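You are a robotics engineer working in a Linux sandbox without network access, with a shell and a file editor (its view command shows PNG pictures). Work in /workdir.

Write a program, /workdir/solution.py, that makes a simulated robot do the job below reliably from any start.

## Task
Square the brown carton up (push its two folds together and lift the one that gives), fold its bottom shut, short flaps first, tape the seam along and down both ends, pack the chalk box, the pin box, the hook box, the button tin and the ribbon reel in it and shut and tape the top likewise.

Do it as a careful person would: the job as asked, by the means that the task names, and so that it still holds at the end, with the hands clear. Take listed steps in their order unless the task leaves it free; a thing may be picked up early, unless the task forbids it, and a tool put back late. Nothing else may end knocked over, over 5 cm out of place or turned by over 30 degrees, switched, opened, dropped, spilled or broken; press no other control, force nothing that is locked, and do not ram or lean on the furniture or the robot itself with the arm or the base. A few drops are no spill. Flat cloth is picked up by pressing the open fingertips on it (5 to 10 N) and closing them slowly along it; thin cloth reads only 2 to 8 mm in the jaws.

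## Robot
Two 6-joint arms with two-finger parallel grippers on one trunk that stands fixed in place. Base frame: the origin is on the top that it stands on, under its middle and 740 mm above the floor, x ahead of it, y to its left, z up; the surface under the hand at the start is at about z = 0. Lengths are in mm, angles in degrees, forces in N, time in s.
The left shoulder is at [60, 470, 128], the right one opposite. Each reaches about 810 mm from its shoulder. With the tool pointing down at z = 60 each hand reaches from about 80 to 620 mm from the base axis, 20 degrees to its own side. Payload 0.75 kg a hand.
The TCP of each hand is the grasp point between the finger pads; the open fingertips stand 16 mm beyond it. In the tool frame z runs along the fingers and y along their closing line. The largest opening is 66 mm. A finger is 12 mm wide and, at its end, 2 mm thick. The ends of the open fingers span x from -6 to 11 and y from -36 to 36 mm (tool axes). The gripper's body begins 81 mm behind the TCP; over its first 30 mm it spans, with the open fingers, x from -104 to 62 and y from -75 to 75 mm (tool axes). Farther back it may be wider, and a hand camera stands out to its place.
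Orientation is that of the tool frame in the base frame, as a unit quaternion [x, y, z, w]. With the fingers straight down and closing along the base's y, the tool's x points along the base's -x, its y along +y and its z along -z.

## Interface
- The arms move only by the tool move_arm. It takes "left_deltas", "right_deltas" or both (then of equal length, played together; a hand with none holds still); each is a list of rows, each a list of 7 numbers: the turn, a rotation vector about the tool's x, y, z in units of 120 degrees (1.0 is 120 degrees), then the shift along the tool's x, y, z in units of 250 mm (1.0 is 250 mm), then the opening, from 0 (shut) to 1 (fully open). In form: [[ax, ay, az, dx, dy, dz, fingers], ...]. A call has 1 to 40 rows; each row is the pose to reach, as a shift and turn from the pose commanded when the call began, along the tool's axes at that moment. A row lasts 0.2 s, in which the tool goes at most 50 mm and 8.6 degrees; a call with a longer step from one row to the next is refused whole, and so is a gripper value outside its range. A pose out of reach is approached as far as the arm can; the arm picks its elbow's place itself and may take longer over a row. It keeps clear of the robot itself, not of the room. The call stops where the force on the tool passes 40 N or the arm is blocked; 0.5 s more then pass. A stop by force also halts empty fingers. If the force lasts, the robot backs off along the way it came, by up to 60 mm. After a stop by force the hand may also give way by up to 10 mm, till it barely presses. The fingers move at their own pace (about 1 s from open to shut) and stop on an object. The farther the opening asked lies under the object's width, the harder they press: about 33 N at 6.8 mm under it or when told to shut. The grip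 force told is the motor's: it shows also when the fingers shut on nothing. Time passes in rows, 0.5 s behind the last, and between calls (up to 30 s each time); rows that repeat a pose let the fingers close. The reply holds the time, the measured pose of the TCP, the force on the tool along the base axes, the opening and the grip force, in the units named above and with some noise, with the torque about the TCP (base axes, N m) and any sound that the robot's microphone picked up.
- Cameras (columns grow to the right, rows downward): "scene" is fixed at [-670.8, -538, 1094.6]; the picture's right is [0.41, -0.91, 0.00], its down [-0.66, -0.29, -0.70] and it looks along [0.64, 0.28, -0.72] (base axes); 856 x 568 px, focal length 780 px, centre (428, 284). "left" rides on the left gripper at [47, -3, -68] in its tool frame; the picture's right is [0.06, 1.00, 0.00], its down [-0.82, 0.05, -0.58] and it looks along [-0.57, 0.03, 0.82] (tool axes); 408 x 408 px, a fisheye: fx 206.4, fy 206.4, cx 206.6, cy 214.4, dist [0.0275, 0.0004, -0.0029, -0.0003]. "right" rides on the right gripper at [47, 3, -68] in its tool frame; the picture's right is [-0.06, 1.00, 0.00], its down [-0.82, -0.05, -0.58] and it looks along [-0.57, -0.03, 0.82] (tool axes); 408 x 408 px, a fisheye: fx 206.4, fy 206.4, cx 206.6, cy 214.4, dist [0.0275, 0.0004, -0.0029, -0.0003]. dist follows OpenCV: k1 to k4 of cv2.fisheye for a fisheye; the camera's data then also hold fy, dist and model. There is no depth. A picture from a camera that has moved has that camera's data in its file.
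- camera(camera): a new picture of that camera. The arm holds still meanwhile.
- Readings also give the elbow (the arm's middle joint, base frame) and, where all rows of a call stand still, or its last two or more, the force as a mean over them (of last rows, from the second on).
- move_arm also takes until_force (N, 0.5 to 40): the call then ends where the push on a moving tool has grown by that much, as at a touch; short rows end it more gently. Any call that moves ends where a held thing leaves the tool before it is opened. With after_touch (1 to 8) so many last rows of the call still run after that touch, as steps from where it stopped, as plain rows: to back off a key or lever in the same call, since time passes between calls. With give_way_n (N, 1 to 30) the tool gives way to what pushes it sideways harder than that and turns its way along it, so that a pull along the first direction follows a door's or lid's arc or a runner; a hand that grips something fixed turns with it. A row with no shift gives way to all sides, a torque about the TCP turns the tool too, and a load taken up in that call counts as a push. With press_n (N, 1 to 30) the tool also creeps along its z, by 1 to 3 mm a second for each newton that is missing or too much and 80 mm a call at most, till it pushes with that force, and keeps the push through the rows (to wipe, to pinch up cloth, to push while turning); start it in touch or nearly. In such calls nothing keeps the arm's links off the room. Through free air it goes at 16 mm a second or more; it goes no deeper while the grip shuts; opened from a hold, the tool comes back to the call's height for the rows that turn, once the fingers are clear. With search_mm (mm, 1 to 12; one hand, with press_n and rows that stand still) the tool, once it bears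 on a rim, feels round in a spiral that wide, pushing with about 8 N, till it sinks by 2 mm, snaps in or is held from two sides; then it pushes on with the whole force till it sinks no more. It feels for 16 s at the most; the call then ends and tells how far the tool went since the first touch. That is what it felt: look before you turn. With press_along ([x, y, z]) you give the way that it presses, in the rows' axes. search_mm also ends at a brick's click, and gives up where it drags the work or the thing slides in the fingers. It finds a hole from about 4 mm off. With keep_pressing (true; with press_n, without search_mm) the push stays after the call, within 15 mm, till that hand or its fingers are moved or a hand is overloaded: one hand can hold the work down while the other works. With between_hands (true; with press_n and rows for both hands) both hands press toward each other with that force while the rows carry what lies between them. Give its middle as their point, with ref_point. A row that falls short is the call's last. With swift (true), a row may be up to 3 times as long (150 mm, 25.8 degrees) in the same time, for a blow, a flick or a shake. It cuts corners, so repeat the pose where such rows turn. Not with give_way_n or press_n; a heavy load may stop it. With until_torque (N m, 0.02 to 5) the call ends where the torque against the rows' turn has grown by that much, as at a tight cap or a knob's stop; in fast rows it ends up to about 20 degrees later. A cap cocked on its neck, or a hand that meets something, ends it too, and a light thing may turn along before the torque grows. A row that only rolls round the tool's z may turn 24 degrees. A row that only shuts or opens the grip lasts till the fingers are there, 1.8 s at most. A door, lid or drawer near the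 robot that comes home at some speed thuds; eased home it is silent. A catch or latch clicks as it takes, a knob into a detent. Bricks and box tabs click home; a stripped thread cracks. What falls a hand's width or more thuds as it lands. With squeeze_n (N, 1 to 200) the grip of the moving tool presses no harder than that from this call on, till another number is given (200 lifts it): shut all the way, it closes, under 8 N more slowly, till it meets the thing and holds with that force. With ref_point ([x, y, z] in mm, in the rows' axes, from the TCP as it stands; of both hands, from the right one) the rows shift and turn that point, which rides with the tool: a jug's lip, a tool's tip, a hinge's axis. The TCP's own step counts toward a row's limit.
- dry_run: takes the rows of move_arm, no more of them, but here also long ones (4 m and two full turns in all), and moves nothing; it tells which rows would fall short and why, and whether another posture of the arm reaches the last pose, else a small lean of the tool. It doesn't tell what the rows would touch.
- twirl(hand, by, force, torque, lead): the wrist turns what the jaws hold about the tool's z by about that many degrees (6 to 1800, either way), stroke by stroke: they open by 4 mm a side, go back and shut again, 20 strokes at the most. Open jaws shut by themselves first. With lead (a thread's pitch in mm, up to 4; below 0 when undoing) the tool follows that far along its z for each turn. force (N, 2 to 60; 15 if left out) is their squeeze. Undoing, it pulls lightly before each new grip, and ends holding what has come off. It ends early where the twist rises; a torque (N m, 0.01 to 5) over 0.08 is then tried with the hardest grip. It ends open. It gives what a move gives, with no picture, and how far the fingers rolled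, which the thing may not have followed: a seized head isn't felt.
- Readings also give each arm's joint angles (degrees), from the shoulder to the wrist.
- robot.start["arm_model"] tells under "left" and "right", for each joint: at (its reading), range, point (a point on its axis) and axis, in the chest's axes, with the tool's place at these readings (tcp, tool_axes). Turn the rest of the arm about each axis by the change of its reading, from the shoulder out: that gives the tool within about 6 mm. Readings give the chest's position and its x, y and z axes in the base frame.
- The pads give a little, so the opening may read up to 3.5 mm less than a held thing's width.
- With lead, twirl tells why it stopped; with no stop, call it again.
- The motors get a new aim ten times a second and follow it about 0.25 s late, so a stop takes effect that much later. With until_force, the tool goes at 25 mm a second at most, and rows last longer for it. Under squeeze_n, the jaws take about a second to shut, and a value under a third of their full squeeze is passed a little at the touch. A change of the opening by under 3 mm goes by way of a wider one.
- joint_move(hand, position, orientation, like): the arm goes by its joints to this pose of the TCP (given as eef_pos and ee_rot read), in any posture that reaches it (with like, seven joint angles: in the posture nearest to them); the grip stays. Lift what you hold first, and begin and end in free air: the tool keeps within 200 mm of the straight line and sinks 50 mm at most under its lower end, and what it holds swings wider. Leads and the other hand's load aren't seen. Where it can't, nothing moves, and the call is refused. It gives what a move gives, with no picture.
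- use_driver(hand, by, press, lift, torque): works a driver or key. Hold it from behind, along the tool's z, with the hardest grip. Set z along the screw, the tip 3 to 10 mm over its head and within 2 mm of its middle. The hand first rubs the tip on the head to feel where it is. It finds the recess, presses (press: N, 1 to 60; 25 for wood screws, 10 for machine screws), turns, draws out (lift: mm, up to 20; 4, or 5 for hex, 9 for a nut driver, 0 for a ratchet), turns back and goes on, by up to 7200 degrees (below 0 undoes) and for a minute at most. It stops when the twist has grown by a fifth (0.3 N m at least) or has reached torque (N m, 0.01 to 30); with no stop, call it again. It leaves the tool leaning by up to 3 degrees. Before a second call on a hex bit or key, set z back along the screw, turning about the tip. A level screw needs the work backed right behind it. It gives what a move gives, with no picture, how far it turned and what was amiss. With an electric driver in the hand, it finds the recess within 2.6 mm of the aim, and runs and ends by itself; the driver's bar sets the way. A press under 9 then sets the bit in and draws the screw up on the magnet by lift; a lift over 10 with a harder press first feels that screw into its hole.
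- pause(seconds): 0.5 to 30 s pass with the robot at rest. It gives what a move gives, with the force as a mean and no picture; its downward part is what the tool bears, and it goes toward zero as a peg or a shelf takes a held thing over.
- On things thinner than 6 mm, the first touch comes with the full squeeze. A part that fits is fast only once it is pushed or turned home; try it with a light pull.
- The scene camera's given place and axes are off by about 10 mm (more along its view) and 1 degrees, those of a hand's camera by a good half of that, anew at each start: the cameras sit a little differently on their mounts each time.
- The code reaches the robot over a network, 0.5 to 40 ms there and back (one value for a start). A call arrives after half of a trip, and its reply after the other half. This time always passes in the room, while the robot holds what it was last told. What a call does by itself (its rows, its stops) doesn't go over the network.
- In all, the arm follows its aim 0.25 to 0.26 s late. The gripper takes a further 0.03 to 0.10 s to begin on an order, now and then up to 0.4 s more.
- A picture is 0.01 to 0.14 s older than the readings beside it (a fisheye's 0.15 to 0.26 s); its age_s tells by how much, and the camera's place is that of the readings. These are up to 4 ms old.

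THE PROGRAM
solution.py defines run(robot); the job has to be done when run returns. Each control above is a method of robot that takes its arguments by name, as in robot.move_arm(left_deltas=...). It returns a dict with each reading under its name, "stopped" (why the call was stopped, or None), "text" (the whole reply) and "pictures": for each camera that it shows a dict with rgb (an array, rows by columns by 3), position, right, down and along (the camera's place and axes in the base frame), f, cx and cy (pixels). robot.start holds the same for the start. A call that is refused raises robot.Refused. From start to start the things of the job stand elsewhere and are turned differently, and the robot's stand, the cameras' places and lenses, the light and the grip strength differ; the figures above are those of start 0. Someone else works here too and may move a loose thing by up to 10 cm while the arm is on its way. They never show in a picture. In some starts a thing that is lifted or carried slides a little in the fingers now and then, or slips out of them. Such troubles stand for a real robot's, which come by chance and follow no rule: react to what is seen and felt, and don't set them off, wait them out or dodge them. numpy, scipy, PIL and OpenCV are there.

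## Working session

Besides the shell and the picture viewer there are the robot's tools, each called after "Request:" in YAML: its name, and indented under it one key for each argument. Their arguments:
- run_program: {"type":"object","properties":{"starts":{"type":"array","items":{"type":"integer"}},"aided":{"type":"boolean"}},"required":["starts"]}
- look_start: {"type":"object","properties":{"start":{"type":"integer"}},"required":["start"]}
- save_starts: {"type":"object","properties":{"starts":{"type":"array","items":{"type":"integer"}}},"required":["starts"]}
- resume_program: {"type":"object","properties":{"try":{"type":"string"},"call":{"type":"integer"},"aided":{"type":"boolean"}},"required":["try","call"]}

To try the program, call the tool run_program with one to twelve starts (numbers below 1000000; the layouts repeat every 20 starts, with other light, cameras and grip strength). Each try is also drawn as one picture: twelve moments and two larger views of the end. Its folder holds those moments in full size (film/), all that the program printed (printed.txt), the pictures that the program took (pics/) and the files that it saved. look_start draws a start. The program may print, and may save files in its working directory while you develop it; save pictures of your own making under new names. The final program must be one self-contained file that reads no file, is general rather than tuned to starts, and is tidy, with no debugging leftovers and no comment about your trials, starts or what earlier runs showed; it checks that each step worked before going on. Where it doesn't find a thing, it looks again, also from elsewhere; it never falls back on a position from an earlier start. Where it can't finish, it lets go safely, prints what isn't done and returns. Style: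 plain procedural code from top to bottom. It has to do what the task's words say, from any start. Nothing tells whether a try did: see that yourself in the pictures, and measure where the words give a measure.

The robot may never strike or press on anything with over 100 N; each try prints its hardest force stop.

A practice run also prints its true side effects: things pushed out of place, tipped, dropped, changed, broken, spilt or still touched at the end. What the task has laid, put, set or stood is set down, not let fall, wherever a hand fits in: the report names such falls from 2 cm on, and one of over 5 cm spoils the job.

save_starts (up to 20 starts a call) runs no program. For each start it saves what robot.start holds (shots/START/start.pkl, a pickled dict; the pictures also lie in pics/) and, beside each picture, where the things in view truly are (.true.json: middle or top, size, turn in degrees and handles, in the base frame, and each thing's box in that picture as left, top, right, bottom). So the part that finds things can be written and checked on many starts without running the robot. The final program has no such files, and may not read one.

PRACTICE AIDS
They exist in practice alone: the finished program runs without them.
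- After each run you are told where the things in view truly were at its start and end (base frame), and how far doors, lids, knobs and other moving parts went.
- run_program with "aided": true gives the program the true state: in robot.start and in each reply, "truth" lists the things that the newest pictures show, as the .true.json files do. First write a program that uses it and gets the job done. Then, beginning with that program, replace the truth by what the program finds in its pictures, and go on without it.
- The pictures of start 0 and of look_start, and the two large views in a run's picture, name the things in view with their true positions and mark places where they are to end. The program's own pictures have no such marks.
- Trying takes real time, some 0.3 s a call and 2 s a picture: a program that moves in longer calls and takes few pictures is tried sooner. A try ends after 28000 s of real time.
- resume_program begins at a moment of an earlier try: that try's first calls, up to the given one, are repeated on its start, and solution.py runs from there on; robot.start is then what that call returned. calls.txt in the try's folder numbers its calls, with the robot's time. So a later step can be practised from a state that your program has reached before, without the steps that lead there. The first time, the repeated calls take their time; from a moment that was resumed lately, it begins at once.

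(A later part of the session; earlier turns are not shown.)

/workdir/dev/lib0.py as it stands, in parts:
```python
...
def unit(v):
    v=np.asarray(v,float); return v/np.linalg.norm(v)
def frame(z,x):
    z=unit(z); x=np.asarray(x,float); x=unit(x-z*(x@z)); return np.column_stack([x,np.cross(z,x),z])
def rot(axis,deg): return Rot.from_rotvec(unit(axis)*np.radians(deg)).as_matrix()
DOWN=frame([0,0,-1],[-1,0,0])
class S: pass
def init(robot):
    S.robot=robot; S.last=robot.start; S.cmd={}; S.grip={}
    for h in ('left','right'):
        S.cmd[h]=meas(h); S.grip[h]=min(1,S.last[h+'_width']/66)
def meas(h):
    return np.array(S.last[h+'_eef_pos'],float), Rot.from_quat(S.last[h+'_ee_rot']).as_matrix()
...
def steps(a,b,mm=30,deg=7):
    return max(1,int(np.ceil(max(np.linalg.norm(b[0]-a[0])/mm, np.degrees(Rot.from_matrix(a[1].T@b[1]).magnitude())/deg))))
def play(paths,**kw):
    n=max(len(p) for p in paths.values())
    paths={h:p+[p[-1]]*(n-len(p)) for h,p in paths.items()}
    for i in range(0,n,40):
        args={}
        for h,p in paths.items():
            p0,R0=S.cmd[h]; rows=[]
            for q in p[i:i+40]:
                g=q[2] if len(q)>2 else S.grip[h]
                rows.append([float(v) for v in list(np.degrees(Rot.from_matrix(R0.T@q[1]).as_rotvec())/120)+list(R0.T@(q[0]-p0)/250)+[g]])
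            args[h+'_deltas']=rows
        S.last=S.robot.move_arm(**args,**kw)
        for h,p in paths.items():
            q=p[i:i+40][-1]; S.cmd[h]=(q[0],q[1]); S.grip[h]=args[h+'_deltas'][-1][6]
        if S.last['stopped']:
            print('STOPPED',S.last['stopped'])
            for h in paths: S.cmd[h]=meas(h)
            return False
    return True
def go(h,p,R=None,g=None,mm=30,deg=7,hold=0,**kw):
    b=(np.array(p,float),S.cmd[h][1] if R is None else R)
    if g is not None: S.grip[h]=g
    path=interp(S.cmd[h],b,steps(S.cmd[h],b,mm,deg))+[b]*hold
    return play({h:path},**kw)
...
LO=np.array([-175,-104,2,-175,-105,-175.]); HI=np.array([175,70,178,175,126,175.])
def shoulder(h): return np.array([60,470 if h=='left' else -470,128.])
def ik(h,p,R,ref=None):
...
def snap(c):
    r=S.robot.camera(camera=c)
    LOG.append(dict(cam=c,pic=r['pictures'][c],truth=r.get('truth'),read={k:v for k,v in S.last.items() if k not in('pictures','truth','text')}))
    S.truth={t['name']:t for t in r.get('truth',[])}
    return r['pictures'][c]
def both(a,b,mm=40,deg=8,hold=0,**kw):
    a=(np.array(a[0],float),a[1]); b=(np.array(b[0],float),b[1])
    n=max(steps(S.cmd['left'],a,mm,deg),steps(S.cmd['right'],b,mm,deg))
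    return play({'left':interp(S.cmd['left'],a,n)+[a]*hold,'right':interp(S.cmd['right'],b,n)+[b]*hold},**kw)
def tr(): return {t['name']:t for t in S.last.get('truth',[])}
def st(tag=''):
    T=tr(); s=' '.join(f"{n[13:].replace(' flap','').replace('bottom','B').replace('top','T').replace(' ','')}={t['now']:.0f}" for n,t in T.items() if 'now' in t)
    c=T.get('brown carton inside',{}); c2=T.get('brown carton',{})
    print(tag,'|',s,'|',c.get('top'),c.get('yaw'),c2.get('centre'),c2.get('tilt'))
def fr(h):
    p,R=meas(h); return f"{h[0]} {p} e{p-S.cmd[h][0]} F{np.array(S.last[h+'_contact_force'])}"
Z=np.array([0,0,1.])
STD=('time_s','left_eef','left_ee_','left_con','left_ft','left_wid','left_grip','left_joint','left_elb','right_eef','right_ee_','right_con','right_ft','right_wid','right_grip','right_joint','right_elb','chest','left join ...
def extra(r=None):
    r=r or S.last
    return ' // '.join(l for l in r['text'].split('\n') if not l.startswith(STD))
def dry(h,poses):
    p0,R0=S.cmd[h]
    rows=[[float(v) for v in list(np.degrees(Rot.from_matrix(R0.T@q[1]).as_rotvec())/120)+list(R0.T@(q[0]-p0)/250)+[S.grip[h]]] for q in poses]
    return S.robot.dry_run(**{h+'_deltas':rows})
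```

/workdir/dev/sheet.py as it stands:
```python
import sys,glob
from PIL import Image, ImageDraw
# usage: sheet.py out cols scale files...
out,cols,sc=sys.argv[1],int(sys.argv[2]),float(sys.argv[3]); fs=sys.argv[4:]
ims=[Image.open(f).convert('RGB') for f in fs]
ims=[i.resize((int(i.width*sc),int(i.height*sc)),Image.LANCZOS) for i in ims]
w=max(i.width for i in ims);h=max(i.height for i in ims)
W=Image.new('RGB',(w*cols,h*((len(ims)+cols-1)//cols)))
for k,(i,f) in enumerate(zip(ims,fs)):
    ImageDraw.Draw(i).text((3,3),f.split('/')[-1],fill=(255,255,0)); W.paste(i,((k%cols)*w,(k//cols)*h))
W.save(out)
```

Request:
run_program:
  starts: [8]
  aided: true

```text
start 8: the program ran to its end; ended at 11 s after 10 calls; force stops 0; side effects: none; picture: runs/007_start8/film.png
truly, at the start (base frame, mm): brown carton middle [122.0, -228.0, 2.0], turned -78.0 degrees; chalk box middle [219.0, 229.0, 26.0], turned -90.0 degrees; brown carton inside top [83.0, -236.0, 79.0], turned -78.0 degrees; pin box middle [134.0, 42.0, 23.0], turned -83.0 degrees; hook box middle [127.0, 142.0, 25.0], turned -87.0 degrees; button tin middle [232.0, 43.0, 26.0], turned -86.0 degrees; ribbon reel middle [228.0, 135.0, 26.0], turned -96.0 degrees; trimmings board middle [178.0, 134.0, 6.0], turned -86.0 degrees; carton leaflet middle [477.0, -279.0, 133.0], turned -109.0 degrees; brown carton left top flap middle [193.0, -177.0, 8.0], turned to 0.0 degrees (shut 90.0, open 0.0); brown carton front top flap middle [204.0, -211.0, 2.0], turned to 0.0 degrees (shut 90.0, open 0.0); brown carton back top flap middle [234.0, -358.0, 11.0], turned to 0.0 degrees (shut 90.0, open 0.0); brown carton left wall middle [115.0, -194.0, 8.0], turned to 2.0 degrees (shut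 90.0, open 0.0); brown carton back wall middle [152.0, -375.0, 11.0], turned to 178.0 degrees (shut 90.0, open 0.0); brown carton left bottom flap middle [36.0, -210.0, 8.0], turned to 0.0 degrees (shut 90.0, open 0.0); green t-shirt middle [633.0, 54.0, 29.0]
truly, at the end (base frame, mm): brown carton middle [122.0, -228.0, 2.0], turned -78.0 degrees; chalk box middle [219.0, 229.0, 26.0], turned -90.0 degrees; brown carton inside top [83.0, -236.0, 79.0], turned -78.0 degrees; pin box middle [134.0, 42.0, 23.0], turned -83.0 degrees; hook box middle [127.0, 142.0, 25.0], turned -87.0 degrees; button tin middle [232.0, 43.0, 26.0], turned -86.0 degrees; ribbon reel middle [228.0, 135.0, 26.0], turned -96.0 degrees; brown carton right top flap middle [238.0, -393.0, 4.0], turned to -0.0 degrees (shut 90.0, open 0.0); brown carton back top flap middle [234.0, -358.0, 11.0], turned to 0.0 degrees (shut 90.0, open 0.0); brown carton back wall middle [152.0, -375.0, 11.0], turned to 178.0 degrees (shut 90.0, open 0.0); red tape gun middle [144.0, -619.0, 29.0], turned 8.0 degrees; carton leaflet middle [477.0, -279.0, 133.0], turned -109.0 degrees; brown carton back bottom flap middle [70.0, -392.0, 11.0], turned to 0.0 degrees (shut 90.0, open 0.0); trimmings board middle [178.0, 134.0, 6.0], turned -86.0 degrees; brown carton left top flap middle [193.0, -177.0, 8.0], turned to 0.0 degrees (shut 90.0, open 0.0); brown carton front top flap middle [204.0, -211.0, 2.0], turned to 0.0 degrees (shut 90.0, open 0.0)
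truly, parts that move: brown carton left top flap turns from 90 (shut) to 0 (open) degrees: 0 at the start, 0 to 0 on the way, 0 at the end; brown carton front top flap turns from 90 (shut) to 0 (open) degrees: 0 at the start, 0 to 0 on the way, 0 at the end; brown carton back top flap turns from 90 (shut) to 0 (open) degrees: 0 at the start, 0 to 0 on the way, 0 at the end; brown carton left wall turns from 90 (shut) to 0 (open) degrees: 2 at the start, 2 to 2 on the way, 2 at the end; brown carton back wall turns from 90 (shut) to 0 (open) degrees: 178 at the start, 178 to 178 on the way, 178 at the end; brown carton left bottom flap turns from 90 (shut) to 0 (open) degrees: 0 at the start, 0 to 0 on the way, 0 at the end; brown carton back bottom flap turns from 90 (shut) to 0 (open) degrees: 0 at the start, 0 to 0 on the way, 0 at the end; brown carton front bottom flap turns from 90 (shut) to 0 (open) degrees: 0 at the start, 0 to 0 on the way, 0 at the end
['stopped', 'text', 'right hand would fall short', 'truth', 'pictures']
right hand would fall short: row 3, 4, 5, 6, 7 (row 3: the arm would meet the robot's body; short by 4.0 mm and 0.0 degrees; no clear posture reaches the last pose from here)
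x=-y right hand would fall short: row 9, 10, 11, 12, 13, 14, 15, 16, 17, 18, 19, 20 (row 9: the arm would meet the robot's body; short by 10.0 mm and 0.0 degrees; no clear posture reaches the last pose from here)
x=+y every row is in reach
x=-x right hand would fall short: row 18, 19, 20 (row 18: joint 6 at its end (1 is at the shoulder); short by 11.0 mm and 1.0 degrees; no clear posture reaches the last pose from here; it does with the tool turned by [15.0, -1.0, 0.0] degrees about the base axes)
None  r [ 303.2 -466.4   77.2] e[123.2  35.6  37.2] F[ 0.2 -0.3  2.3] [0.8, -14.0, 0.0, 135.5, 0.1, 57.9, -175.4]
```

```bash
cd /workdir; cat >> dev/lib0.py <<'E'
def fk(h,q):
    s=-1 if h=='left' else 1
    A=rot([0,0,1],s*q[0])@rot([0,1,0],q[1]); F=A@rot([0,1,0],q[2]); R=F@rot([0,0,1],s*q[3])@rot([0,1,0],q[4])@rot([0,0,1],s*q[5])
    return shoulder(h)+A@[60,0,300]+F[:,2]*L2+R[:,2]*L3,R
def joints(h): q=S.last[h+'_joint angles']; return np.array(q[:2]+q[3:],float)
def jpath(h,p,R,mm=40,deg=7.5,start=None,q1=None):
    a=start or S.cmd[h]
    q0=ik(h,a[0],a[1],joints(h))
    if q0 is None: q0=joints(h)
    if q1 is None: q1=ik(h,p,R)
    assert q1 is not None and (q1>LO).all() and (q1<HI).all(),(h,p,q1)
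    n=1
    while True:
        P=[a]+[fk(h,q0+(q1-q0)*k/n) for k in range(1,n+1)]
        if all(steps(x,y,mm,deg)==1 for x,y in zip(P,P[1:])): return P[1:]
        n+=1
def jgo(h,p,R,hold=0,**kw):
    P=jpath(h,np.array(p,float),R); return play({h:P+P[-1:]*hold},**kw)
def jboth(a,b,hold=0):
    P=jpath('left',np.array(a[0],float),a[1]); Q=jpath('right',np.array(b[0],float),b[1]); return play({'left':P+P[-1:]*hold,'right':Q+Q[-1:]*hold})
_play=play
def play(paths,**kw):
    ok=_play(paths,**kw)
    e=extra()
    if e: print('  note:',e[:300])
    for h in paths:
        if np.linalg.norm(meas(h)[0]-S.cmd[h][0])>30: print('  FAR',fr(h),joints(h))
    return ok
E
cat > dev/e5.py <<'E'
import re
def run(robot):
    init(robot)
    for h in ('left','right'):
        p,R=fk(h,joints(h)); print(p-meas(h)[0],np.degrees(Rot.from_matrix(R@meas(h)[1].T).magnitude()))
    for yaw in (0,45,90,135,170,-90):
        R=rot(Z,yaw)@DOWN
        jgo('right',[320,-470,200],R)
        out=[]
        for z in (20,60,100,140,200):
            r=dry('right',[(np.array([x,-470,z]),R) for x in range(320,100,-10)])
            m=re.search(r'\(row (\d+): ([^;]*)',r['text']); out.append((z,330-10*int(m[1]),m[2][:22][-8:]) if m else (z,None))
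        print(yaw,out)
    jgo('right',[320,-470,200],DOWN)
    for az in (60,90,120,-60,-90,-120):
        R=rot(Z,az)@DOWN; d=rot(Z,az)@[1,0,0]; b=np.array([60,-470,0])
        jgo('right',b+d*300+Z*200,R); out=[]
        for z in (20,100):
            r=dry('right',[(b+d*x+Z*z,R) for x in range(260,40,-10)])
            m=re.search(r'\(row (\d+): ([^;]*)',r['text']); out.append((z,270-10*int(m[1]),m[2][:22][-8:]) if m else (z,None))
        print('az',az,out)
    jgo('right',[260,-270,300],DOWN)
    for z in (20,200,350):
      for x in (0,60,120):
        r=dry('right',[(np.array([x,y,z]),rot(Z,90)@DOWN) for y in range(-250,40,10)])
        m=re.search(r'\(row (\d+): ([^;]*)',r['text']); print('pole',z,x,(-260+10*int(m[1]),m[2][:22][-8:]) if m else None,end='; ')
E
cat dev/lib0.py dev/e5.py > solution.py
```

```text
(no output)
```

Request:
run_program:
  starts: [8]
  aided: true

```text
start 8: the program ran to its end; ended at 42 s after 65 calls; force stops 0; side effects: none; picture: runs/008_start8/film.png
truly, at the start (base frame, mm): brown carton middle [122.0, -228.0, 2.0], turned -78.0 degrees; chalk box middle [219.0, 229.0, 26.0], turned -90.0 degrees; brown carton inside top [83.0, -236.0, 79.0], turned -78.0 degrees; pin box middle [134.0, 42.0, 23.0], turned -83.0 degrees; hook box middle [127.0, 142.0, 25.0], turned -87.0 degrees; button tin middle [232.0, 43.0, 26.0], turned -86.0 degrees; ribbon reel middle [228.0, 135.0, 26.0], turned -96.0 degrees; trimmings board middle [178.0, 134.0, 6.0], turned -86.0 degrees; carton leaflet middle [477.0, -279.0, 133.0], turned -109.0 degrees; brown carton left top flap middle [193.0, -177.0, 8.0], turned to 0.0 degrees (shut 90.0, open 0.0); brown carton front top flap middle [204.0, -211.0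, 2.0], turned to 0.0 degrees (shut 90.0, open 0.0); brown carton back top flap middle [234.0, -358.0, 11.0], turned to 0.0 degrees (shut 90.0, open 0.0); brown carton left wall middle [115.0, -194.0, 8.0], turned to 2.0 degrees (shut 90.0, open 0.0); brown carton back wall middle [152.0, -375.0, 11.0], turned to 178.0 degrees (shut 90.0, open 0.0); brown carton left bottom flap middle [36.0, -210.0, 8.0], turned to 0.0 degrees (shut 90.0, open 0.0); green t-shirt middle [633.0, 54.0, 29.0]
truly, at the end (base frame, mm): brown carton middle [122.0, -228.0, 2.0], turned -78.0 degrees; chalk box middle [219.0, 229.0, 26.0], turned -90.0 degrees; brown carton inside top [83.0, -236.0, 79.0], turned -78.0 degrees; pin box middle [134.0, 42.0, 23.0], turned -83.0 degrees; hook box middle [127.0, 142.0, 25.0], turned -87.0 degrees; button tin middle [232.0, 43.0, 26.0], turned -86.0 degrees; ribbon reel middle [228.0, 135.0, 26.0], turned -96.0 degrees; trimmings board middle [178.0, 134.0, 6.0], turned -86.0 degrees; brown carton left top flap middle [193.0, -177.0, 8.0], turned to 0.0 degrees (shut 90.0, open 0.0); carton leaflet middle [477.0, -279.0, 133.0], turned -109.0 degrees; brown carton back top flap middle [234.0, -358.0, 11.0], turned to 0.0 degrees (shut 90.0, open 0.0); brown carton front top flap middle [204.0, -211.0, 2.0], turned to 0.0 degrees (shut 90.0, open 0.0); brown carton left wall middle [115.0, -194.0, 8.0], turned to 2.0 degrees (shut 90.0, open 0.0); brown carton back wall middle [152.0, -375.0, 11.0], turned to 178.0 degrees (shut 90.0, open 0.0); brown carton back bottom flap middle [70.0, -392.0, 11.0], turned to 0.0 degrees (shut 90.0, open 0.0); brown carton front bottom flap middle [40.0, -245.0, 2.0], turned to 0.0 degrees (shut 90.0,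 open 0.0)
truly, parts that move: brown carton left top flap turns from 90 (shut) to 0 (open) degrees: 0 at the start, 0 to 0 on the way, 0 at the end; brown carton front top flap turns from 90 (shut) to 0 (open) degrees: 0 at the start, 0 to 0 on the way, 0 at the end; brown carton back top flap turns from 90 (shut) to 0 (open) degrees: 0 at the start, 0 to 0 on the way, 0 at the end; brown carton left wall turns from 90 (shut) to 0 (open) degrees: 2 at the start, 2 to 2 on the way, 2 at the end; brown carton back wall turns from 90 (shut) to 0 (open) degrees: 178 at the start, 178 to 178 on the way, 178 at the end; brown carton left bottom flap turns from 90 (shut) to 0 (open) degrees: 0 at the start, 0 to 0 on the way, 0 at the end; brown carton back bottom flap turns from 90 (shut) to 0 (open) degrees: 0 at the start, 0 to 0 on the way, 0 at the end; brown carton front bottom flap turns from 90 (shut) to 0 (open) degrees: 0 at the start, 0 to 0 on the way, 0 at the end
[ 0.4 -0.4 -0.4] 0.0908841352146335
[ 0.4 -0.2 -0. ] 0.10369907362838562
0 [(20, 190, 'meet the'), (60, 180, 'meet the'), (100, 170, 'meet the'), (140, None), (200, None)]
45 [(20, 220, 'meet the'), (60, 210, 'meet the'), (100, 180, 'meet the'), (140, 110, 'meet the'), (200, None)]
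90 [(20, 220, 'meet the'), (60, 210, 'meet the'), (100, 190, 'meet the'), (140, 120, 'meet the'), (200, None)]
135 [(20, 220, 'meet the'), (60, 210, 'meet the'), (100, 190, 'meet the'), (140, 120, 'meet the'), (200, None)]
170 [(20, 210, 'meet the'), (60, 180, 'meet the'), (100, 170, 'meet the'), (140, None), (200, None)]
-90 [(20, 220, 'meet the'), (60, 210, 'meet the'), (100, 190, 'meet the'), (140, 120, 'meet the'), (200, None)]
az 60 [(20, 130, 'meet the'), (100, 100, 'meet the')]
az 90 [(20, 130, 'meet the'), (100, 110, 'meet the')]
az 120 [(20, 120, 'meet the'), (100, 110, 'meet the')]
az -60 [(20, 130, 'meet the'), (100, 120, 'meet the')]
az -90 [(20, 130, 'meet the'), (100, 120, 'meet the')]
az -120 [(20, 160, 'meet the'), (100, 120, 'meet the')]
pole 20 0 (-130, 'meet the'); pole 20 60 (-60, 'meet the'); pole 20 120 None; pole 200 0 (-40, 'meet the'); pole 200 60 None; pole 200 120 None; pole 350 0 (-40, ' end (1 '); pole 350 60 (-40, ' end (1 '); pole 350 120 (-40, ' end (1 ');
```

```bash
cd /workdir; cat >> dev/lib0.py <<'E'
def cframe():
    t=tr()['brown carton inside']; a=np.radians(t['yaw']); u=np.array([np.cos(a),np.sin(a),0]); v=np.cross(Z,u)
    return np.array(t['top'])*[1,1,0]+v*40,u,v
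def touch(h,d,dist=50,f=4):
    ok=go(h,S.cmd[h][0]+unit(d)*dist,mm=5,until_force=f); return meas(h)[0]
E
cat > dev/e4.py <<'E'
def run(robot):
    init(robot)
    c,u,v=cframe(); m=c+75*u
    R=rot(Z,40)@DOWN
    jgo('right',m+Z*60,R); p=touch('right',-Z,60); print(fr('right'))
    go('right',p-Z*8,hold=2); print(fr('right'))
    go('right',[228,-335,p[2]-8],rot(Z,5)@R,mm=10,hold=2); print(fr('right')); st()
    go('right',S.cmd['right'][0]+Z*120); st()
    c,u,v=cframe()
    fl=c-110*u; frr=c+261*u; hinge=c+110*u
    zl=unit(u*np.sin(np.radians(42))-Z*np.cos(np.radians(42))); RL=frame(zl,-u)
    RR=frame(-Z,u)
    pl=fl-u*15-zl*16; pr=frr+u*20+Z*16
    print(ik('left',pl,RL),ik('right',pr,RR))
    jboth((pl+Z*150,RL),(pr+Z*150,RR))
    both((pl+Z*25,RL),(pr+Z*25,RR),hold=2); print(fr('left'),fr('right'))
    snap('left'); snap('right')
    pl[2]=touch('left',-Z)[2]+3; print(fr('left'))
    pr[2]=touch('right',-Z)[2]+3; print(fr('right'))
    both((pl,RL),(pr,RR),hold=2); print(fr('left'),fr('right'))
    pl=pl+u*20; pr=pr-u*30
    both((pl,RL),(pr,RR),mm=5,hold=2); print(fr('left'),fr('right')); st()
    snap('left'); snap('right');snap('scene')
    r=np.dot(pr-hinge,u)
    for th0,th1 in ((0,15),(15,30),(30,50),(50,70),(70,90)):
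        path=[(hinge+u*r*np.cos(np.radians(th))+Z*(pr[2]+r*np.sin(np.radians(th)))-u*th/90*10-Z*th/90*5,RR) for th in np.linspace(th0,th1,5)[1:]]
        play({'right':path}); print(th1,fr('left'),fr('right')); st()
    snap('scene')
    both((S.cmd['left'][0]-u*30+Z*5,RL),(S.cmd['right'][0]+u*60+Z*40,RR),mm=10); st()
    for k in range(3): S.last=robot.pause(seconds=2); st()
    snap('scene')
E
cat dev/lib0.py dev/e4.py > solution.py
```

```text
(no output)
```

Request:
run_program:
  starts: [11]
  aided: true

```text
start 11: the program ran to its end; ended at 38 s after 27 calls; force stops 1, the hardest at 41 N; side effects: none; picture: runs/009_start11/film.png
truly, at the start (base frame, mm): brown carton middle [138.0, -253.0, 2.0], turned -92.0 degrees; chalk box middle [188.0, 60.0, 26.0], turned 87.0 degrees; brown carton inside top [99.0, -251.0, 79.0], turned -92.0 degrees; pin box middle [282.0, 242.0, 23.0], turned 95.0 degrees; hook box middle [284.0, 142.0, 25.0], turned 91.0 degrees; button tin middle [184.0, 246.0, 26.0], turned 91.0 degrees; ribbon reel middle [184.0, 154.0, 26.0], turned 81.0 degrees; carton leaflet middle [470.0, -345.0, 133.0], turned -90.0 degrees; trimmings board middle [234.0, 153.0, 6.0], turned 91.0 degrees; brown carton front top flap middle [222.0, -256.0, 2.0], turned to 0.0 degrees (shut 90.0, open 0.0); brown carton left top flap middle [220.0, -221.0, 8.0], turned to 0.0 degrees (shut 90.0, open 0.0); brown carton back top flap middle [216.0, -406.0, 11.0], turned to 0.0 degrees (shut 90.0, open 0.0); brown carton left wall middle [140.0, -217.0, 8.0], turned to 2.0 degrees (shut 90.0, open 0.0); brown carton back wall middle [132.0, -402.0, 11.0], turned to 178.0 degrees (shut 90.0, open 0.0); green t-shirt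 middle [633.0, 4.0, 29.0]; purple shorts middle [465.0, 284.0, 22.0]
truly, at the end (base frame, mm): brown carton middle [216.0, -259.0, 2.0], turned -89.0 degrees; chalk box middle [188.0, 60.0, 26.0], turned 87.0 degrees; brown carton inside top [177.0, -259.0, 79.0], turned -89.0 degrees; pin box middle [282.0, 242.0, 23.0], turned 95.0 degrees; hook box middle [284.0, 142.0, 25.0], turned 91.0 degrees; button tin middle [184.0, 246.0, 26.0], turned 91.0 degrees; ribbon reel middle [184.0, 154.0, 26.0], turned 81.0 degrees; brown carton left wall middle [216.0, -224.0, 8.0], turned to 2.0 degrees (shut 90.0, open 0.0); brown carton left bottom flap middle [136.0, -225.0, 8.0], turned to 0.0 degrees (shut 90.0, open 0.0); brown carton left top flap middle [296.0, -223.0, 8.0], turned to 0.0 degrees (shut 90.0, open 0.0); brown carton front bottom flap middle [132.0, -260.0, 2.0], turned to 0.1 degrees (shut 90.0, open 0.0); brown carton front top flap middle [300.0, -258.0, 2.0], turned to 0.1 degrees (shut 90.0, open 0.0); trimmings board middle [234.0, 153.0, 6.0], turned 91.0 degrees; brown carton back wall middle [218.0, -409.0, 11.0], turned to 178.0 degrees (shut 90.0, open 0.0); brown carton back top flap middle [301.0, -408.0, 11.0], turned to 0.0 degrees (shut 90.0, open 0.0); brown carton back bottom flap middle [134.0, -410.0, 11.0], turned to 0.0 degrees (shut 90.0, open 0.0)
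truly, parts that move: brown carton front top flap turns from 90 (shut) to 0 (open) degrees: 0 at the start, 0 to 0.1 on the way, 0.1 at the end; brown carton left top flap turns from 90 (shut) to 0 (open) degrees: 0 at the start, 0 to 0 on the way, 0 at the end; brown carton back top flap turns from 90 (shut) to 0 (open) degrees: 0 at the start, 0 to 0 on the way, 0 at the end; brown carton left wall turns from 90 (shut) to 0 (open) degrees: 2 at the start, 2 to 2 on the way, 2 at the end; brown carton back wall turns from 90 (shut) to 0 (open) degrees: 178 at the start, 178 to 178 on the way, 178 at the end; brown carton front bottom flap turns from 90 (shut) to 0 (open) degrees: 0 at the start, 0 to 0.1 on the way, 0.1 at the end; brown carton back bottom flap turns from 90 (shut) to 0 (open) degrees: 0 at the start, 0 to 0 on the way, 0 at the end; brown carton left bottom flap turns from 90 (shut) to 0 (open) degrees: 0 at the start, 0 to 0 on the way, 0 at the end
0, -259.0, 79.0] -89.0 [216.0, -259.0, 2.0] 0
  note: stops so far: 1, the hardest at 41 N
  FAR r [ 219.  -487.6  178.7] e[-2.  -0.6 54.9] F[ 1.3  0.1 -1.8] [ -6.8 -38.  132.3   0.3  86.1 -97.7]
30 l [ 216.7 -139.9   20.7] e[1.7 2.7 3.2] F[-1.5  3.4  1.1] r [ 219.  -487.6  178.7] e[-2.  -0.6 54.9] F[ 1.3  0.1 -1.8]
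 | leftwall=2 leftT=0 leftB=0 frontT=0 frontB=0 rightwall=2 backwall=178 rightT=-0 backT=0 backB=0 | [177.0, -259.0, 79.0] -89.0 [216.0, -259.0, 2.0] 0
  note: stops so far: 1, the hardest at 41 N
  FAR r [ 218.1 -455.5  216. ] e[-2.3 -2.2 55.8] F[ 0.5 -0.6 -1.8] [  5.1 -38.4 125.5   0.2  93.2 -85.9]
50 l [ 216.7 -140.    20.7] e[1.7 2.6 3.2] F[-1.9  2.8  0.5] r [ 218.1 -455.5  216. ] e[-2.3 -2.2 55.8] F[ 0.5 -0.6 -1.8]
 | leftwall=2 leftT=0 leftB=0 frontT=0 frontB=0 backwall=178 rightwall=2 rightT=-0 backT=0 backB=0 | [177.0, -259.0, 79.0] -89.0 [216.0, -259.0, 2.0] 0
  note: stops so far: 1, the hardest at 41 N
  FAR r [ 217.6 -410.5  240.7] e[-2.  -1.8 57.1] F[-1.  -0.2 -2.1] [ 20.6 -36.3 119.5   0.   96.8 -70.4]
70 l [ 216.6 -140.7   20.8] e[1.6 1.9 3.3] F[-0.5  2.5  0. ] r [ 217.6 -410.5  240.7] e[-2.  -1.8 57.1] F[-1.  -0.2 -2.1]
 | leftwall=2 leftT=0 leftB=0 frontT=0 frontB=0 backwall=178 rightwall=2 backT=0 backB=0 rightT=-0 | [177.0, -259.0, 79.0] -89.0 [216.0, -259.0, 2.0] 0
  note: stops so far: 1, the hardest at 41 N
  FAR r [ 216.1 -362.   247.3] e[-2.6 -3.7 56.3] F[-0.8 -1.5 -2.4] [ 34.9 -31.6 115.4  -0.2  96.7 -56.2]
90 l [ 216.5 -140.8   20.7] e[1.5 1.8 3.2] F[-0.6  2.3  1.6] r [ 216.1 -362.   247.3] e[-2.6 -3.7 56.3] F[-0.8 -1.5 -2.4]
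 | leftwall=2 leftT=0 leftB=0 frontT=0 frontB=0 backwall=178 backB=0 backT=0 rightwall=2 rightT=-0 | [177.0, -259.0, 79.0] -89.0 [216.0, -259.0, 2.0] 0
  note: stops so far: 1, the hardest at 41 N
  FAR r [ 218.7 -418.3  285.9] e[-1.1 -0.  54.9] F[-0.5  0.3 -2.5] [ 18.1 -34.6 109.8  -0.1 105.3 -73. ]
 | leftwall=2 leftB=0 leftT=0 frontB=0 frontT=0 backwall=178 rightwall=2 backT=0 backB=0 rightT=-0 | [177.0, -259.0, 79.0] -89.0 [216.0, -259.0, 2.0] 0
 | leftwall=2 leftB=0 leftT=0 frontB=0 frontT=0 backwall=178 rightwall=2 backT=0 backB=0 rightT=-0 | [177.0, -259.0, 79.0] -89.0 [216.0, -259.0, 2.0] 0
 | leftwall=2 leftB=0 leftT=0 frontB=0 frontT=0 backwall=178 rightwall=2 backT=0 backB=0 rightT=-0 | [177.0, -259.0, 79.0] -89.0 [216.0, -259.0, 2.0] 0
 | leftwall=2 leftB=0 leftT=0 frontB=0 frontT=0 backwall=178 rightwall=2 backT=0 backB=0 rightT=-0 | [177.0, -259.0, 79.0] -89.0 [216.0, -259.0, 2.0] 0
```

```bash
cd /workdir; head -24 runs/009_start11/printed.txt | cut -c1-250; python3 dev/sheet.py dev/a.png 4 1 $(ls runs/009_start11/pics/*{left,right}.png | grep -v 000)
```

```text
STOPPED stopped in row 9 (right hand): the force on the tool changed by as much as was asked; the commanded pose now lies on the row's line, as far along as the tool got
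  note: stopped in row 9 (right hand): the force on the tool changed by as much as was asked; the commanded pose now lies on the row's line, as far along as the tool got
r [ 139.1 -324.5   28.6] e[0. 0. 0.] F[2.  0.2 4.8]
STOPPED stopped in row 3 (right hand): the force on the tool passed its limit at 41 N (the readings are from after the stop); the commanded pose is now the measured one
  note: left_mean force: [0.14, -0.19, -0.32] // right_mean force: [-5.48, -11.03, 33.13] // stops so far: 1, the hardest at 41 N // stopped in row 3 (right hand): the force on the tool passed its limit at 41 N (the readings are from after the stop);
r [ 140.7 -321.2   28.2] e[0. 0. 0.] F[-1.5 -2.4  8.4]
  note: left_mean force: [0.32, -0.02, 0.26] // right_mean force: [-12.77, -1.72, 28.38] // stops so far: 1, the hardest at 41 N
r [ 222.3 -328.    28.5] e[-5.7  7.   7.9] F[-12.3  -2.   28.6]
 | backwall=178 leftwall=2 frontT=0 backT=0 frontB=0 backB=0 leftT=0 leftB=0 | [176.0, -257.0, 78.0] -90.0 [215.0, -257.0, 2.0] 0
  note: stops so far: 1, the hardest at 41 N
 | backwall=178 backT=0 leftwall=2 frontT=0 backB=0 frontB=0 leftT=0 leftB=0 | [177.0, -259.0, 79.0] -89.0 [216.0, -259.0, 2.0] 0
[ 71.6  38.4  85.1  36.7  19.5 -48.2] [ -23.2  -17.2  153.4    0.    43.8 -114.2]
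  note: stops so far: 1, the hardest at 41 N
  note: right hand out of reach, approached as far as the arm can: row 4 (row 4: the arm would meet the robot's body; short by 13.0 mm and 0.0 degrees) // stops so far: 1, the hardest at 41 N
l [ 217.9 -123.2   44.7] e[ 3.3 -0.6  7.8] F[ 1.  -1.1  0.7] r [ 221.9 -538.5   56.9] e[ 0.   0.8 15.9] F[-0.1 -0.1  1. ]
STOPPED stopped in row 9 (left hand): the force on the tool changed by as much as was asked; the commanded pose now lies on the row's line, as far along as the tool got
  note: stops so far: 1, the hardest at 41 N // stopped in row 9 (left hand): the force on the tool changed by as much as was asked; the commanded pose now lies on the row's line, as far along as the tool got
l [ 218.7 -125.4   14.5] e[0. 0. 0.] F[-0.1 -0.3  0.8]
  note: right hand out of reach, approached as far as the arm can: row 2 (row 2: the arm would meet the robot's body; short by 3.0 mm and 0.0 degrees) // stops so far: 1, the hardest at 41 N
  FAR r [ 223.4 -539.2   52. ] e[ 1.5  0.1 61. ] F[-0.5  0.4  1.5] [ -23.7  -24.   149.7    0.7   54.  -115.2]
r [ 223.4 -539.2   52. ] e[ 1.5  0.1 61. ] F[-0.5  0.4  1.5]
  note: left_mean force: [1.31, -3.09, 1.48] // right_mean force: [0.21, -0.16, -1.44] // stops so far: 1, the hardest at 41 N
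  FAR r [ 219.8 -538.1  110.4] e[-2.1  1.2 55.4] F[-0.1  0.7 -2.3] [ -23.7  -31.3  141.8    0.7   70.1 -115.2]
l [ 216.7 -122.2   14.7] e[ 2.1  0.4 -2.8] F[ 0.9 -1.6  0.6] r [ 219.8 -538.1  110.4] e[-2.1  1.2 55.4] F[-0.1  0.7 -2.3]
```

View /workdir/dev/a.png

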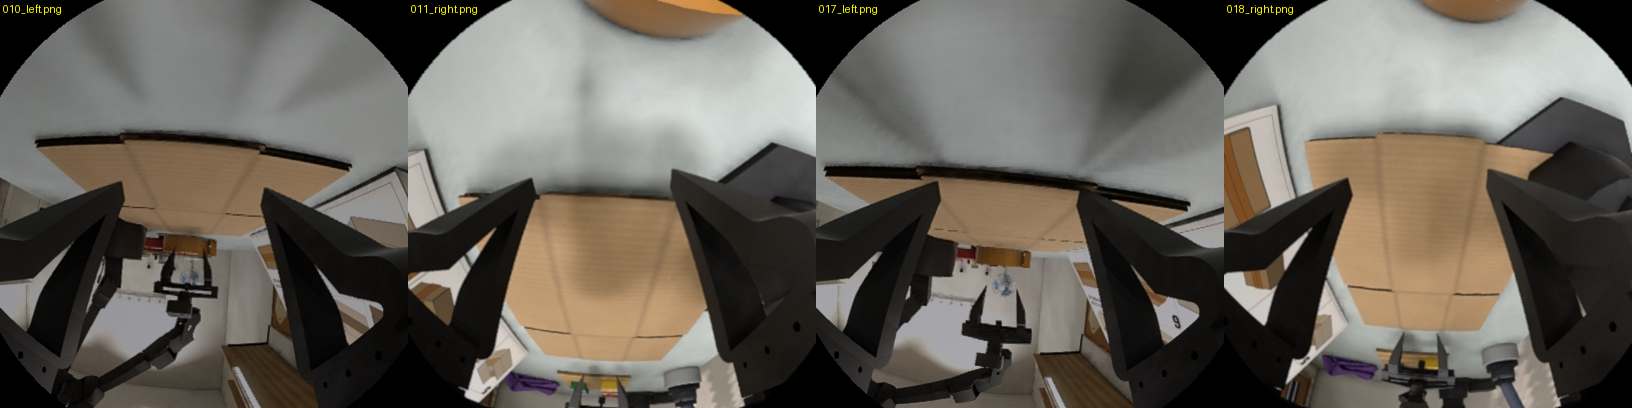

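```bash
cd /workdir
python3 - <<'E'
import re
s=open('dev/lib0.py').read()
s=s.replace("print('STOPPED',S.last['stopped'])","(0 if 'as much as was asked' in S.last['stopped'] else print('STOPPED',S.last['stopped'][:110]))")
s=s.replace("'chest','left joints'","'chest','left_mean','right_mean','stops so far','stopped in','left joints'")
s=s.replace("if np.linalg.norm(meas(h)[0]-S.cmd[h][0])>30: print('  FAR',fr(h),joints(h))","if h+' hand out of reach' in e: S.cmd[h]=meas(h)")
open('dev/lib0.py','w').write(s)
E
cat > dev/e5.py <<'E'
import re
def run(robot):
    init(robot)
    for sg in (1,-1):
      for tilt in (0,15,30):
        R=rot([1,0,0],tilt)@frame(-Z,[0,-sg,0]); out=[]
        for y in (-560,-530,-500,-470,-430,-390,-350):
            if not (LO<ik('right',[300,y,200],R)).all() or not (HI>ik('right',[300,y,200],R)).all(): continue
            if y==-560: jgo('right',[300,-470,200],R)
            r=dry('right',[(np.array([x,y,2])-R[:,2]*16,R) for x in range(280,80,-10)])
            m=re.search(r'\(row (\d+): ([^;]*)',r['text']); out.append((y,300-10*int(m[1]))+(() if 'body' in m[2] else (m[2][:8],)) if m else (y,None))
        print(sg,tilt,out)
    for tilt in (0,15,30):
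        out=[]
        for y in (-560,-530,-500,-470,-430,-390,-350):
            az=np.degrees(np.arctan2(y+470,120))
            R=rot(Z,az)@rot([0,1,0],tilt)@DOWN
            if y==-560: jgo('right',[300,-470,200],R)
            r=dry('right',[(np.array([x,y,2])-R[:,2]*16,R) for x in range(280,80,-10)])
            m=re.search(r'\(row (\d+): ([^;]*)',r['text']); out.append((y,300-10*int(m[1]))+(() if 'body' in m[2] else (m[2][:8],)) if m else (y,None))
        print('radial in',tilt,out)
E
cat dev/lib0.py dev/e5.py > solution.py
```

```text
(no output)
```

Request:
run_program:
  starts: [11]
  aided: true

```text
start 11: the program ran to its end; ended at 20 s after 72 calls; force stops 0; side effects: none; picture: runs/010_start11/film.png
truly, at the start (base frame, mm): brown carton middle [138.0, -253.0, 2.0], turned -92.0 degrees; chalk box middle [188.0, 60.0, 26.0], turned 87.0 degrees; brown carton inside top [99.0, -251.0, 79.0], turned -92.0 degrees; pin box middle [282.0, 242.0, 23.0], turned 95.0 degrees; hook box middle [284.0, 142.0, 25.0], turned 91.0 degrees; button tin middle [184.0, 246.0, 26.0], turned 91.0 degrees; ribbon reel middle [184.0, 154.0, 26.0], turned 81.0 degrees; carton leaflet middle [470.0, -345.0, 133.0], turned -90.0 degrees; trimmings board middle [234.0, 153.0, 6.0], turned 91.0 degrees; brown carton front top flap middle [222.0, -256.0, 2.0], turned to 0.0 degrees (shut 90.0, open 0.0); brown carton left top flap middle [220.0, -221.0, 8.0], turned to 0.0 degrees (shut 90.0, open 0.0); brown carton back top flap middle [216.0, -406.0, 11.0], turned to 0.0 degrees (shut 90.0, open 0.0); brown carton left wall middle [140.0, -217.0, 8.0], turned to 2.0 degrees (shut 90.0, open 0.0); brown carton back wall middle [132.0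, -402.0, 11.0], turned to 178.0 degrees (shut 90.0, open 0.0); green t-shirt middle [633.0, 4.0, 29.0]; purple shorts middle [465.0, 284.0, 22.0]
truly, at the end (base frame, mm): brown carton middle [138.0, -253.0, 2.0], turned -92.0 degrees; chalk box middle [188.0, 60.0, 26.0], turned 87.0 degrees; brown carton inside top [99.0, -251.0, 79.0], turned -92.0 degrees; pin box middle [282.0, 242.0, 23.0], turned 95.0 degrees; hook box middle [284.0, 142.0, 25.0], turned 91.0 degrees; button tin middle [184.0, 246.0, 26.0], turned 91.0 degrees; ribbon reel middle [184.0, 154.0, 26.0], turned 81.0 degrees; brown carton back top flap middle [216.0, -406.0, 11.0], turned to 0.0 degrees (shut 90.0, open 0.0); carton leaflet middle [470.0, -345.0, 133.0], turned -90.0 degrees; brown carton back wall middle [132.0, -402.0, 11.0], turned to 178.0 degrees (shut 90.0, open 0.0); trimmings board middle [234.0, 153.0, 6.0], turned 91.0 degrees; red tape gun middle [160.0, -685.0, 29.0], turned 0.0 degrees; brown carton front top flap middle [222.0, -256.0, 2.0], turned to 0.0 degrees (shut 90.0, open 0.0); brown carton back bottom flap middle [48.0, -399.0, 11.0], turned to 0.0 degrees (shut 90.0, open 0.0); brown carton left top flap middle [220.0, -221.0, 8.0], turned to 0.0 degrees (shut 90.0, open 0.0); green t-shirt middle [633.0, 4.0, 29.0]
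truly, parts that move: brown carton front top flap turns from 90 (shut) to 0 (open) degrees: 0 at the start, 0 to 0 on the way, 0 at the end; brown carton left top flap turns from 90 (shut) to 0 (open) degrees: 0 at the start, 0 to 0 on the way, 0 at the end; brown carton back top flap turns from 90 (shut) to 0 (open) degrees: 0 at the start, 0 to 0 on the way, 0 at the end; brown carton left wall turns from 90 (shut) to 0 (open) degrees: 2 at the start, 2 to 2 on the way, 2 at the end; brown carton back wall turns from 90 (shut) to 0 (open) degrees: 178 at the start, 178 to 178 on the way, 178 at the end; brown carton back bottom flap turns from 90 (shut) to 0 (open) degrees: 0 at the start, 0 to 0 on the way, 0 at the end
1 0 [(-560, 220), (-530, 230), (-500, 230), (-470, 230), (-430, 230), (-390, 220), (-350, 180)]
1 15 [(-560, 200), (-530, 230), (-500, 230), (-470, 240), (-430, 240), (-390, 230), (-350, 210)]
1 30 [(-560, 170), (-530, 220), (-500, 240), (-470, 250), (-430, 250), (-390, 240), (-350, 240)]
-1 0 [(-560, 220), (-530, 230), (-500, 230), (-470, 230), (-430, 230), (-390, 220), (-350, 180)]
-1 15 [(-560, 210), (-530, 230), (-500, 230), (-470, 250), (-430, 240), (-390, 230), (-350, 210)]
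-1 30 [(-560, 180), (-530, 220), (-500, 230), (-470, 250), (-430, 250), (-390, 240), (-350, 240)]
radial in 0 [(-560, 170), (-530, 190), (-500, 200), (-470, 200), (-430, 190), (-390, 170), (-350, 140)]
radial in 15 [(-560, 150), (-530, 160), (-500, 180), (-470, 180), (-430, 170), (-390, 150), (-350, 120)]
radial in 30 [(-560, 140), (-530, 150), (-500, 170), (-470, 170), (-430, 160), (-390, 140), (-350, 100)]
```

```bash
cd /workdir; sed -i "s/go('right',p-Z\*8,hold=2)/go('right',p-Z*2,hold=2)/; s/\[228,-335,p\[2\]-8\],rot(Z,5)@R/[250,-350,p[2]-3],rot(Z,8)@R/" dev/e4.py; cat dev/lib0.py dev/e4.py > solution.py
```

```text
(no output)
```

Request:
run_program:
  starts: [11]
  aided: true

```text
start 11: the program ran to its end; ended at 41 s after 27 calls; force stops 0; side effects: none; picture: runs/011_start11/film.png
truly, at the start (base frame, mm): brown carton middle [138.0, -253.0, 2.0], turned -92.0 degrees; chalk box middle [188.0, 60.0, 26.0], turned 87.0 degrees; brown carton inside top [99.0, -251.0, 79.0], turned -92.0 degrees; pin box middle [282.0, 242.0, 23.0], turned 95.0 degrees; hook box middle [284.0, 142.0, 25.0], turned 91.0 degrees; button tin middle [184.0, 246.0, 26.0], turned 91.0 degrees; ribbon reel middle [184.0, 154.0, 26.0], turned 81.0 degrees; carton leaflet middle [470.0, -345.0, 133.0], turned -90.0 degrees; trimmings board middle [234.0, 153.0, 6.0], turned 91.0 degrees; brown carton front top flap middle [222.0, -256.0, 2.0], turned to 0.0 degrees (shut 90.0, open 0.0); brown carton left top flap middle [220.0, -221.0, 8.0], turned to 0.0 degrees (shut 90.0, open 0.0); brown carton back top flap middle [216.0, -406.0, 11.0], turned to 0.0 degrees (shut 90.0, open 0.0); brown carton left wall middle [140.0, -217.0, 8.0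], turned to 2.0 degrees (shut 90.0, open 0.0); brown carton back wall middle [132.0, -402.0, 11.0], turned to 178.0 degrees (shut 90.0, open 0.0); green t-shirt middle [633.0, 4.0, 29.0]; purple shorts middle [465.0, 284.0, 22.0]
truly, at the end (base frame, mm): brown carton middle [240.0, -273.0, 2.0], turned -92.0 degrees; chalk box middle [188.0, 60.0, 26.0], turned 87.0 degrees; brown carton inside top [200.0, -272.0, 79.0], turned -92.0 degrees; hook box middle [284.0, 142.0, 25.0], turned 91.0 degrees; button tin middle [184.0, 246.0, 26.0], turned 91.0 degrees; ribbon reel middle [184.0, 154.0, 26.0], turned 81.0 degrees; brown carton left wall middle [241.0, -238.0, 8.0], turned to 2.0 degrees (shut 90.0, open 0.0); brown carton left top flap middle [321.0, -240.0, 8.0], turned to -0.1 degrees (shut 90.0, open 0.0); brown carton left bottom flap middle [161.0, -236.0, 8.0], turned to 0.0 degrees (shut 90.0, open 0.0); brown carton front top flap middle [324.0, -275.0, 2.0], turned to 0.4 degrees (shut 90.0, open 0.0); brown carton front bottom flap middle [156.0, -271.0, 2.0], turned to 0.1 degrees (shut 90.0, open 0.0); brown carton back wall middle [236.0, -423.0, 11.0], turned to 178.0 degrees (shut 90.0, open 0.0); brown carton back top flap middle [320.0, -425.0, 11.0], turned to 0.1 degrees (shut 90.0, open 0.0); brown carton back bottom flap middle [152.0, -420.0, 11.0], turned to 0.5 degrees (shut 90.0, open 0.0); carton leaflet middle [470.0, -345.0, 133.0], turned -90.0 degrees; trimmings board middle [234.0, 153.0, 6.0], turned 91.0 degrees
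truly, parts that move: brown carton front top flap turns from 90 (shut) to 0 (open) degrees: 0 at the start, 0 to 0.5 on the way, 0.4 at the end; brown carton left top flap turns from 90 (shut) to 0 (open) degrees: 0 at the start, -0.1 to 0 on the way, -0.1 at the end; brown carton back top flap turns from 90 (shut) to 0 (open) degrees: 0 at the start, 0 to 0.1 on the way, 0.1 at the end; brown carton left wall turns from 90 (shut) to 0 (open) degrees: 2 at the start, 2 to 2 on the way, 2 at the end; brown carton back wall turns from 90 (shut) to 0 (open) degrees: 178 at the start, 178 to 178 on the way, 178 at the end; brown carton front bottom flap turns from 90 (shut) to 0 (open) degrees: 0 at the start, 0 to 0.1 on the way, 0.1 at the end; brown carton back bottom flap turns from 90 (shut) to 0 (open) degrees: 0 at the start, 0 to 1 on the way, 0.5 at the end; brown carton left bottom flap turns from 90 (shut) to 0 (open) degrees: 0 at the start, 0 to 0 on the way, 0 at the end
2.4   44.7] e[ 3.8 -0.4  7.8] F[ 1.1 -1.2  0.9] r [ 239.6 -555.7   40.1] e[ 1.5  3.  -0.9] F[ 0.1 -0.6  1.9]
l [ 249.6 -144.2   14.6] e[0. 0. 0.] F[ 0.5 -0.6  0.2]
r [ 241.5 -556.2   16.3] e[0. 0. 0.] F[-0.4  0.1  4.7]
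l [ 248.5 -142.5   14.5] e[ 3.1 -0.5 -3.1] F[ 1.4 -4.5  1. ] r [ 238.7 -557.9   18. ] e[ 0.6  0.8 -1.3] F[ 0.8 -0.4 -1.9]
l [ 249.2 -158.7   20.7] e[4.2 3.3 3.1] F[-2.  11.3  2.8] r [ 239.8 -535.3   19.7] e[ 1.2 -6.6  0.4] F[ 1.9 -8.1  0.1]
 | leftwall=2 rightwall=2 leftT=0 rightT=0 backwall=178 leftB=0 frontT=0 backT=0 backB=0 | [202.0, -271.0, 79.0] -91.0 [242.0, -271.0, 2.0] 0
15 l [ 248.5 -159.4   20.9] e[3.5 2.6 3.3] F[-1.3  5.5  2. ] r [ 235.4 -523.    51.4] e[-3.3 -0.8 -3.6] F[ 0.3 -0.4 -2.3]
 | leftwall=2 rightwall=2 leftT=-0 backwall=178 rightT=0 leftB=0 backT=0 frontT=0 backB=1 | [201.0, -271.0, 79.0] -92.0 [240.0, -272.0, 2.0] 0
30 l [ 247.6 -160.    21. ] e[2.6 2.  3.4] F[-2.3  4.2  0.7] r [ 235.5 -508.    84.3] e[-3.5 -1.6 -3.8] F[ 0.9 -0.7 -2. ]
 | leftwall=2 rightwall=2 leftT=-0 backwall=178 leftB=0 rightT=0 frontT=0 backT=0 backB=1 | [201.0, -271.0, 79.0] -91.0 [240.0, -272.0, 2.0] 0
50 l [ 247.6 -160.3   21.1] e[2.6 1.7 3.5] F[-1.1  3.2  0.9] r [ 236.6 -475.1  119.9] e[-3.  -2.4 -4.6] F[ 0.3  0.1 -2.1]
 | leftwall=2 leftT=-0 leftB=0 rightwall=2 backwall=178 frontT=0 rightT=0 frontB=0 backT=0 | [201.0, -271.0, 79.0] -92.0 [240.0, -272.0, 2.0] 0
70 l [ 247.6 -160.4   21.1] e[2.6 1.6 3.5] F[-0.8  3.6  1.2] r [ 238.1 -430.9  144.1] e[-2.3 -2.8 -3.8] F[-0.5 -0.7 -0.9]
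 | leftwall=2 leftT=-0 leftB=0 backwall=178 frontT=0 rightwall=2 frontB=0 backT=0 backB=1 | [201.0, -271.0, 79.0] -92.0 [240.0, -272.0, 2.0] 0
90 l [ 247.5 -160.5   21. ] e[2.5 1.5 3.4] F[-0.6  3.3  1.1] r [ 237.9 -381.6  151.7] e[-3.3 -3.9 -3.6] F[-0.8 -1.  -1.7]
 | leftwall=2 leftT=-0 leftB=0 frontT=0 frontB=0 backwall=178 rightwall=2 backT=0 backB=1 | [200.0, -272.0, 79.0] -92.0 [240.0, -273.0, 2.0] 0
 | leftwall=2 leftB=0 leftT=-0 frontB=0 frontT=0 backwall=178 rightwall=2 backT=0 backB=0 | [200.0, -272.0, 79.0] -92.0 [240.0, -273.0, 2.0] 0
 | leftwall=2 leftB=0 leftT=-0 frontB=0 frontT=0 backwall=178 rightwall=2 backT=0 backB=0 | [200.0, -272.0, 79.0] -92.0 [240.0, -273.0, 2.0] 0
 | leftwall=2 leftT=-0 leftB=0 frontT=0 frontB=0 backwall=178 rightwall=2 backT=0 backB=0 | [200.0, -272.0, 79.0] -92.0 [240.0, -273.0, 2.0] 0
 | leftwall=2 leftT=-0 leftB=0 frontT=0 frontB=0 backwall=178 rightwall=2 backT=0 backB=0 | [200.0, -272.0, 79.0] -92.0 [240.0, -273.0, 2.0] 0
```

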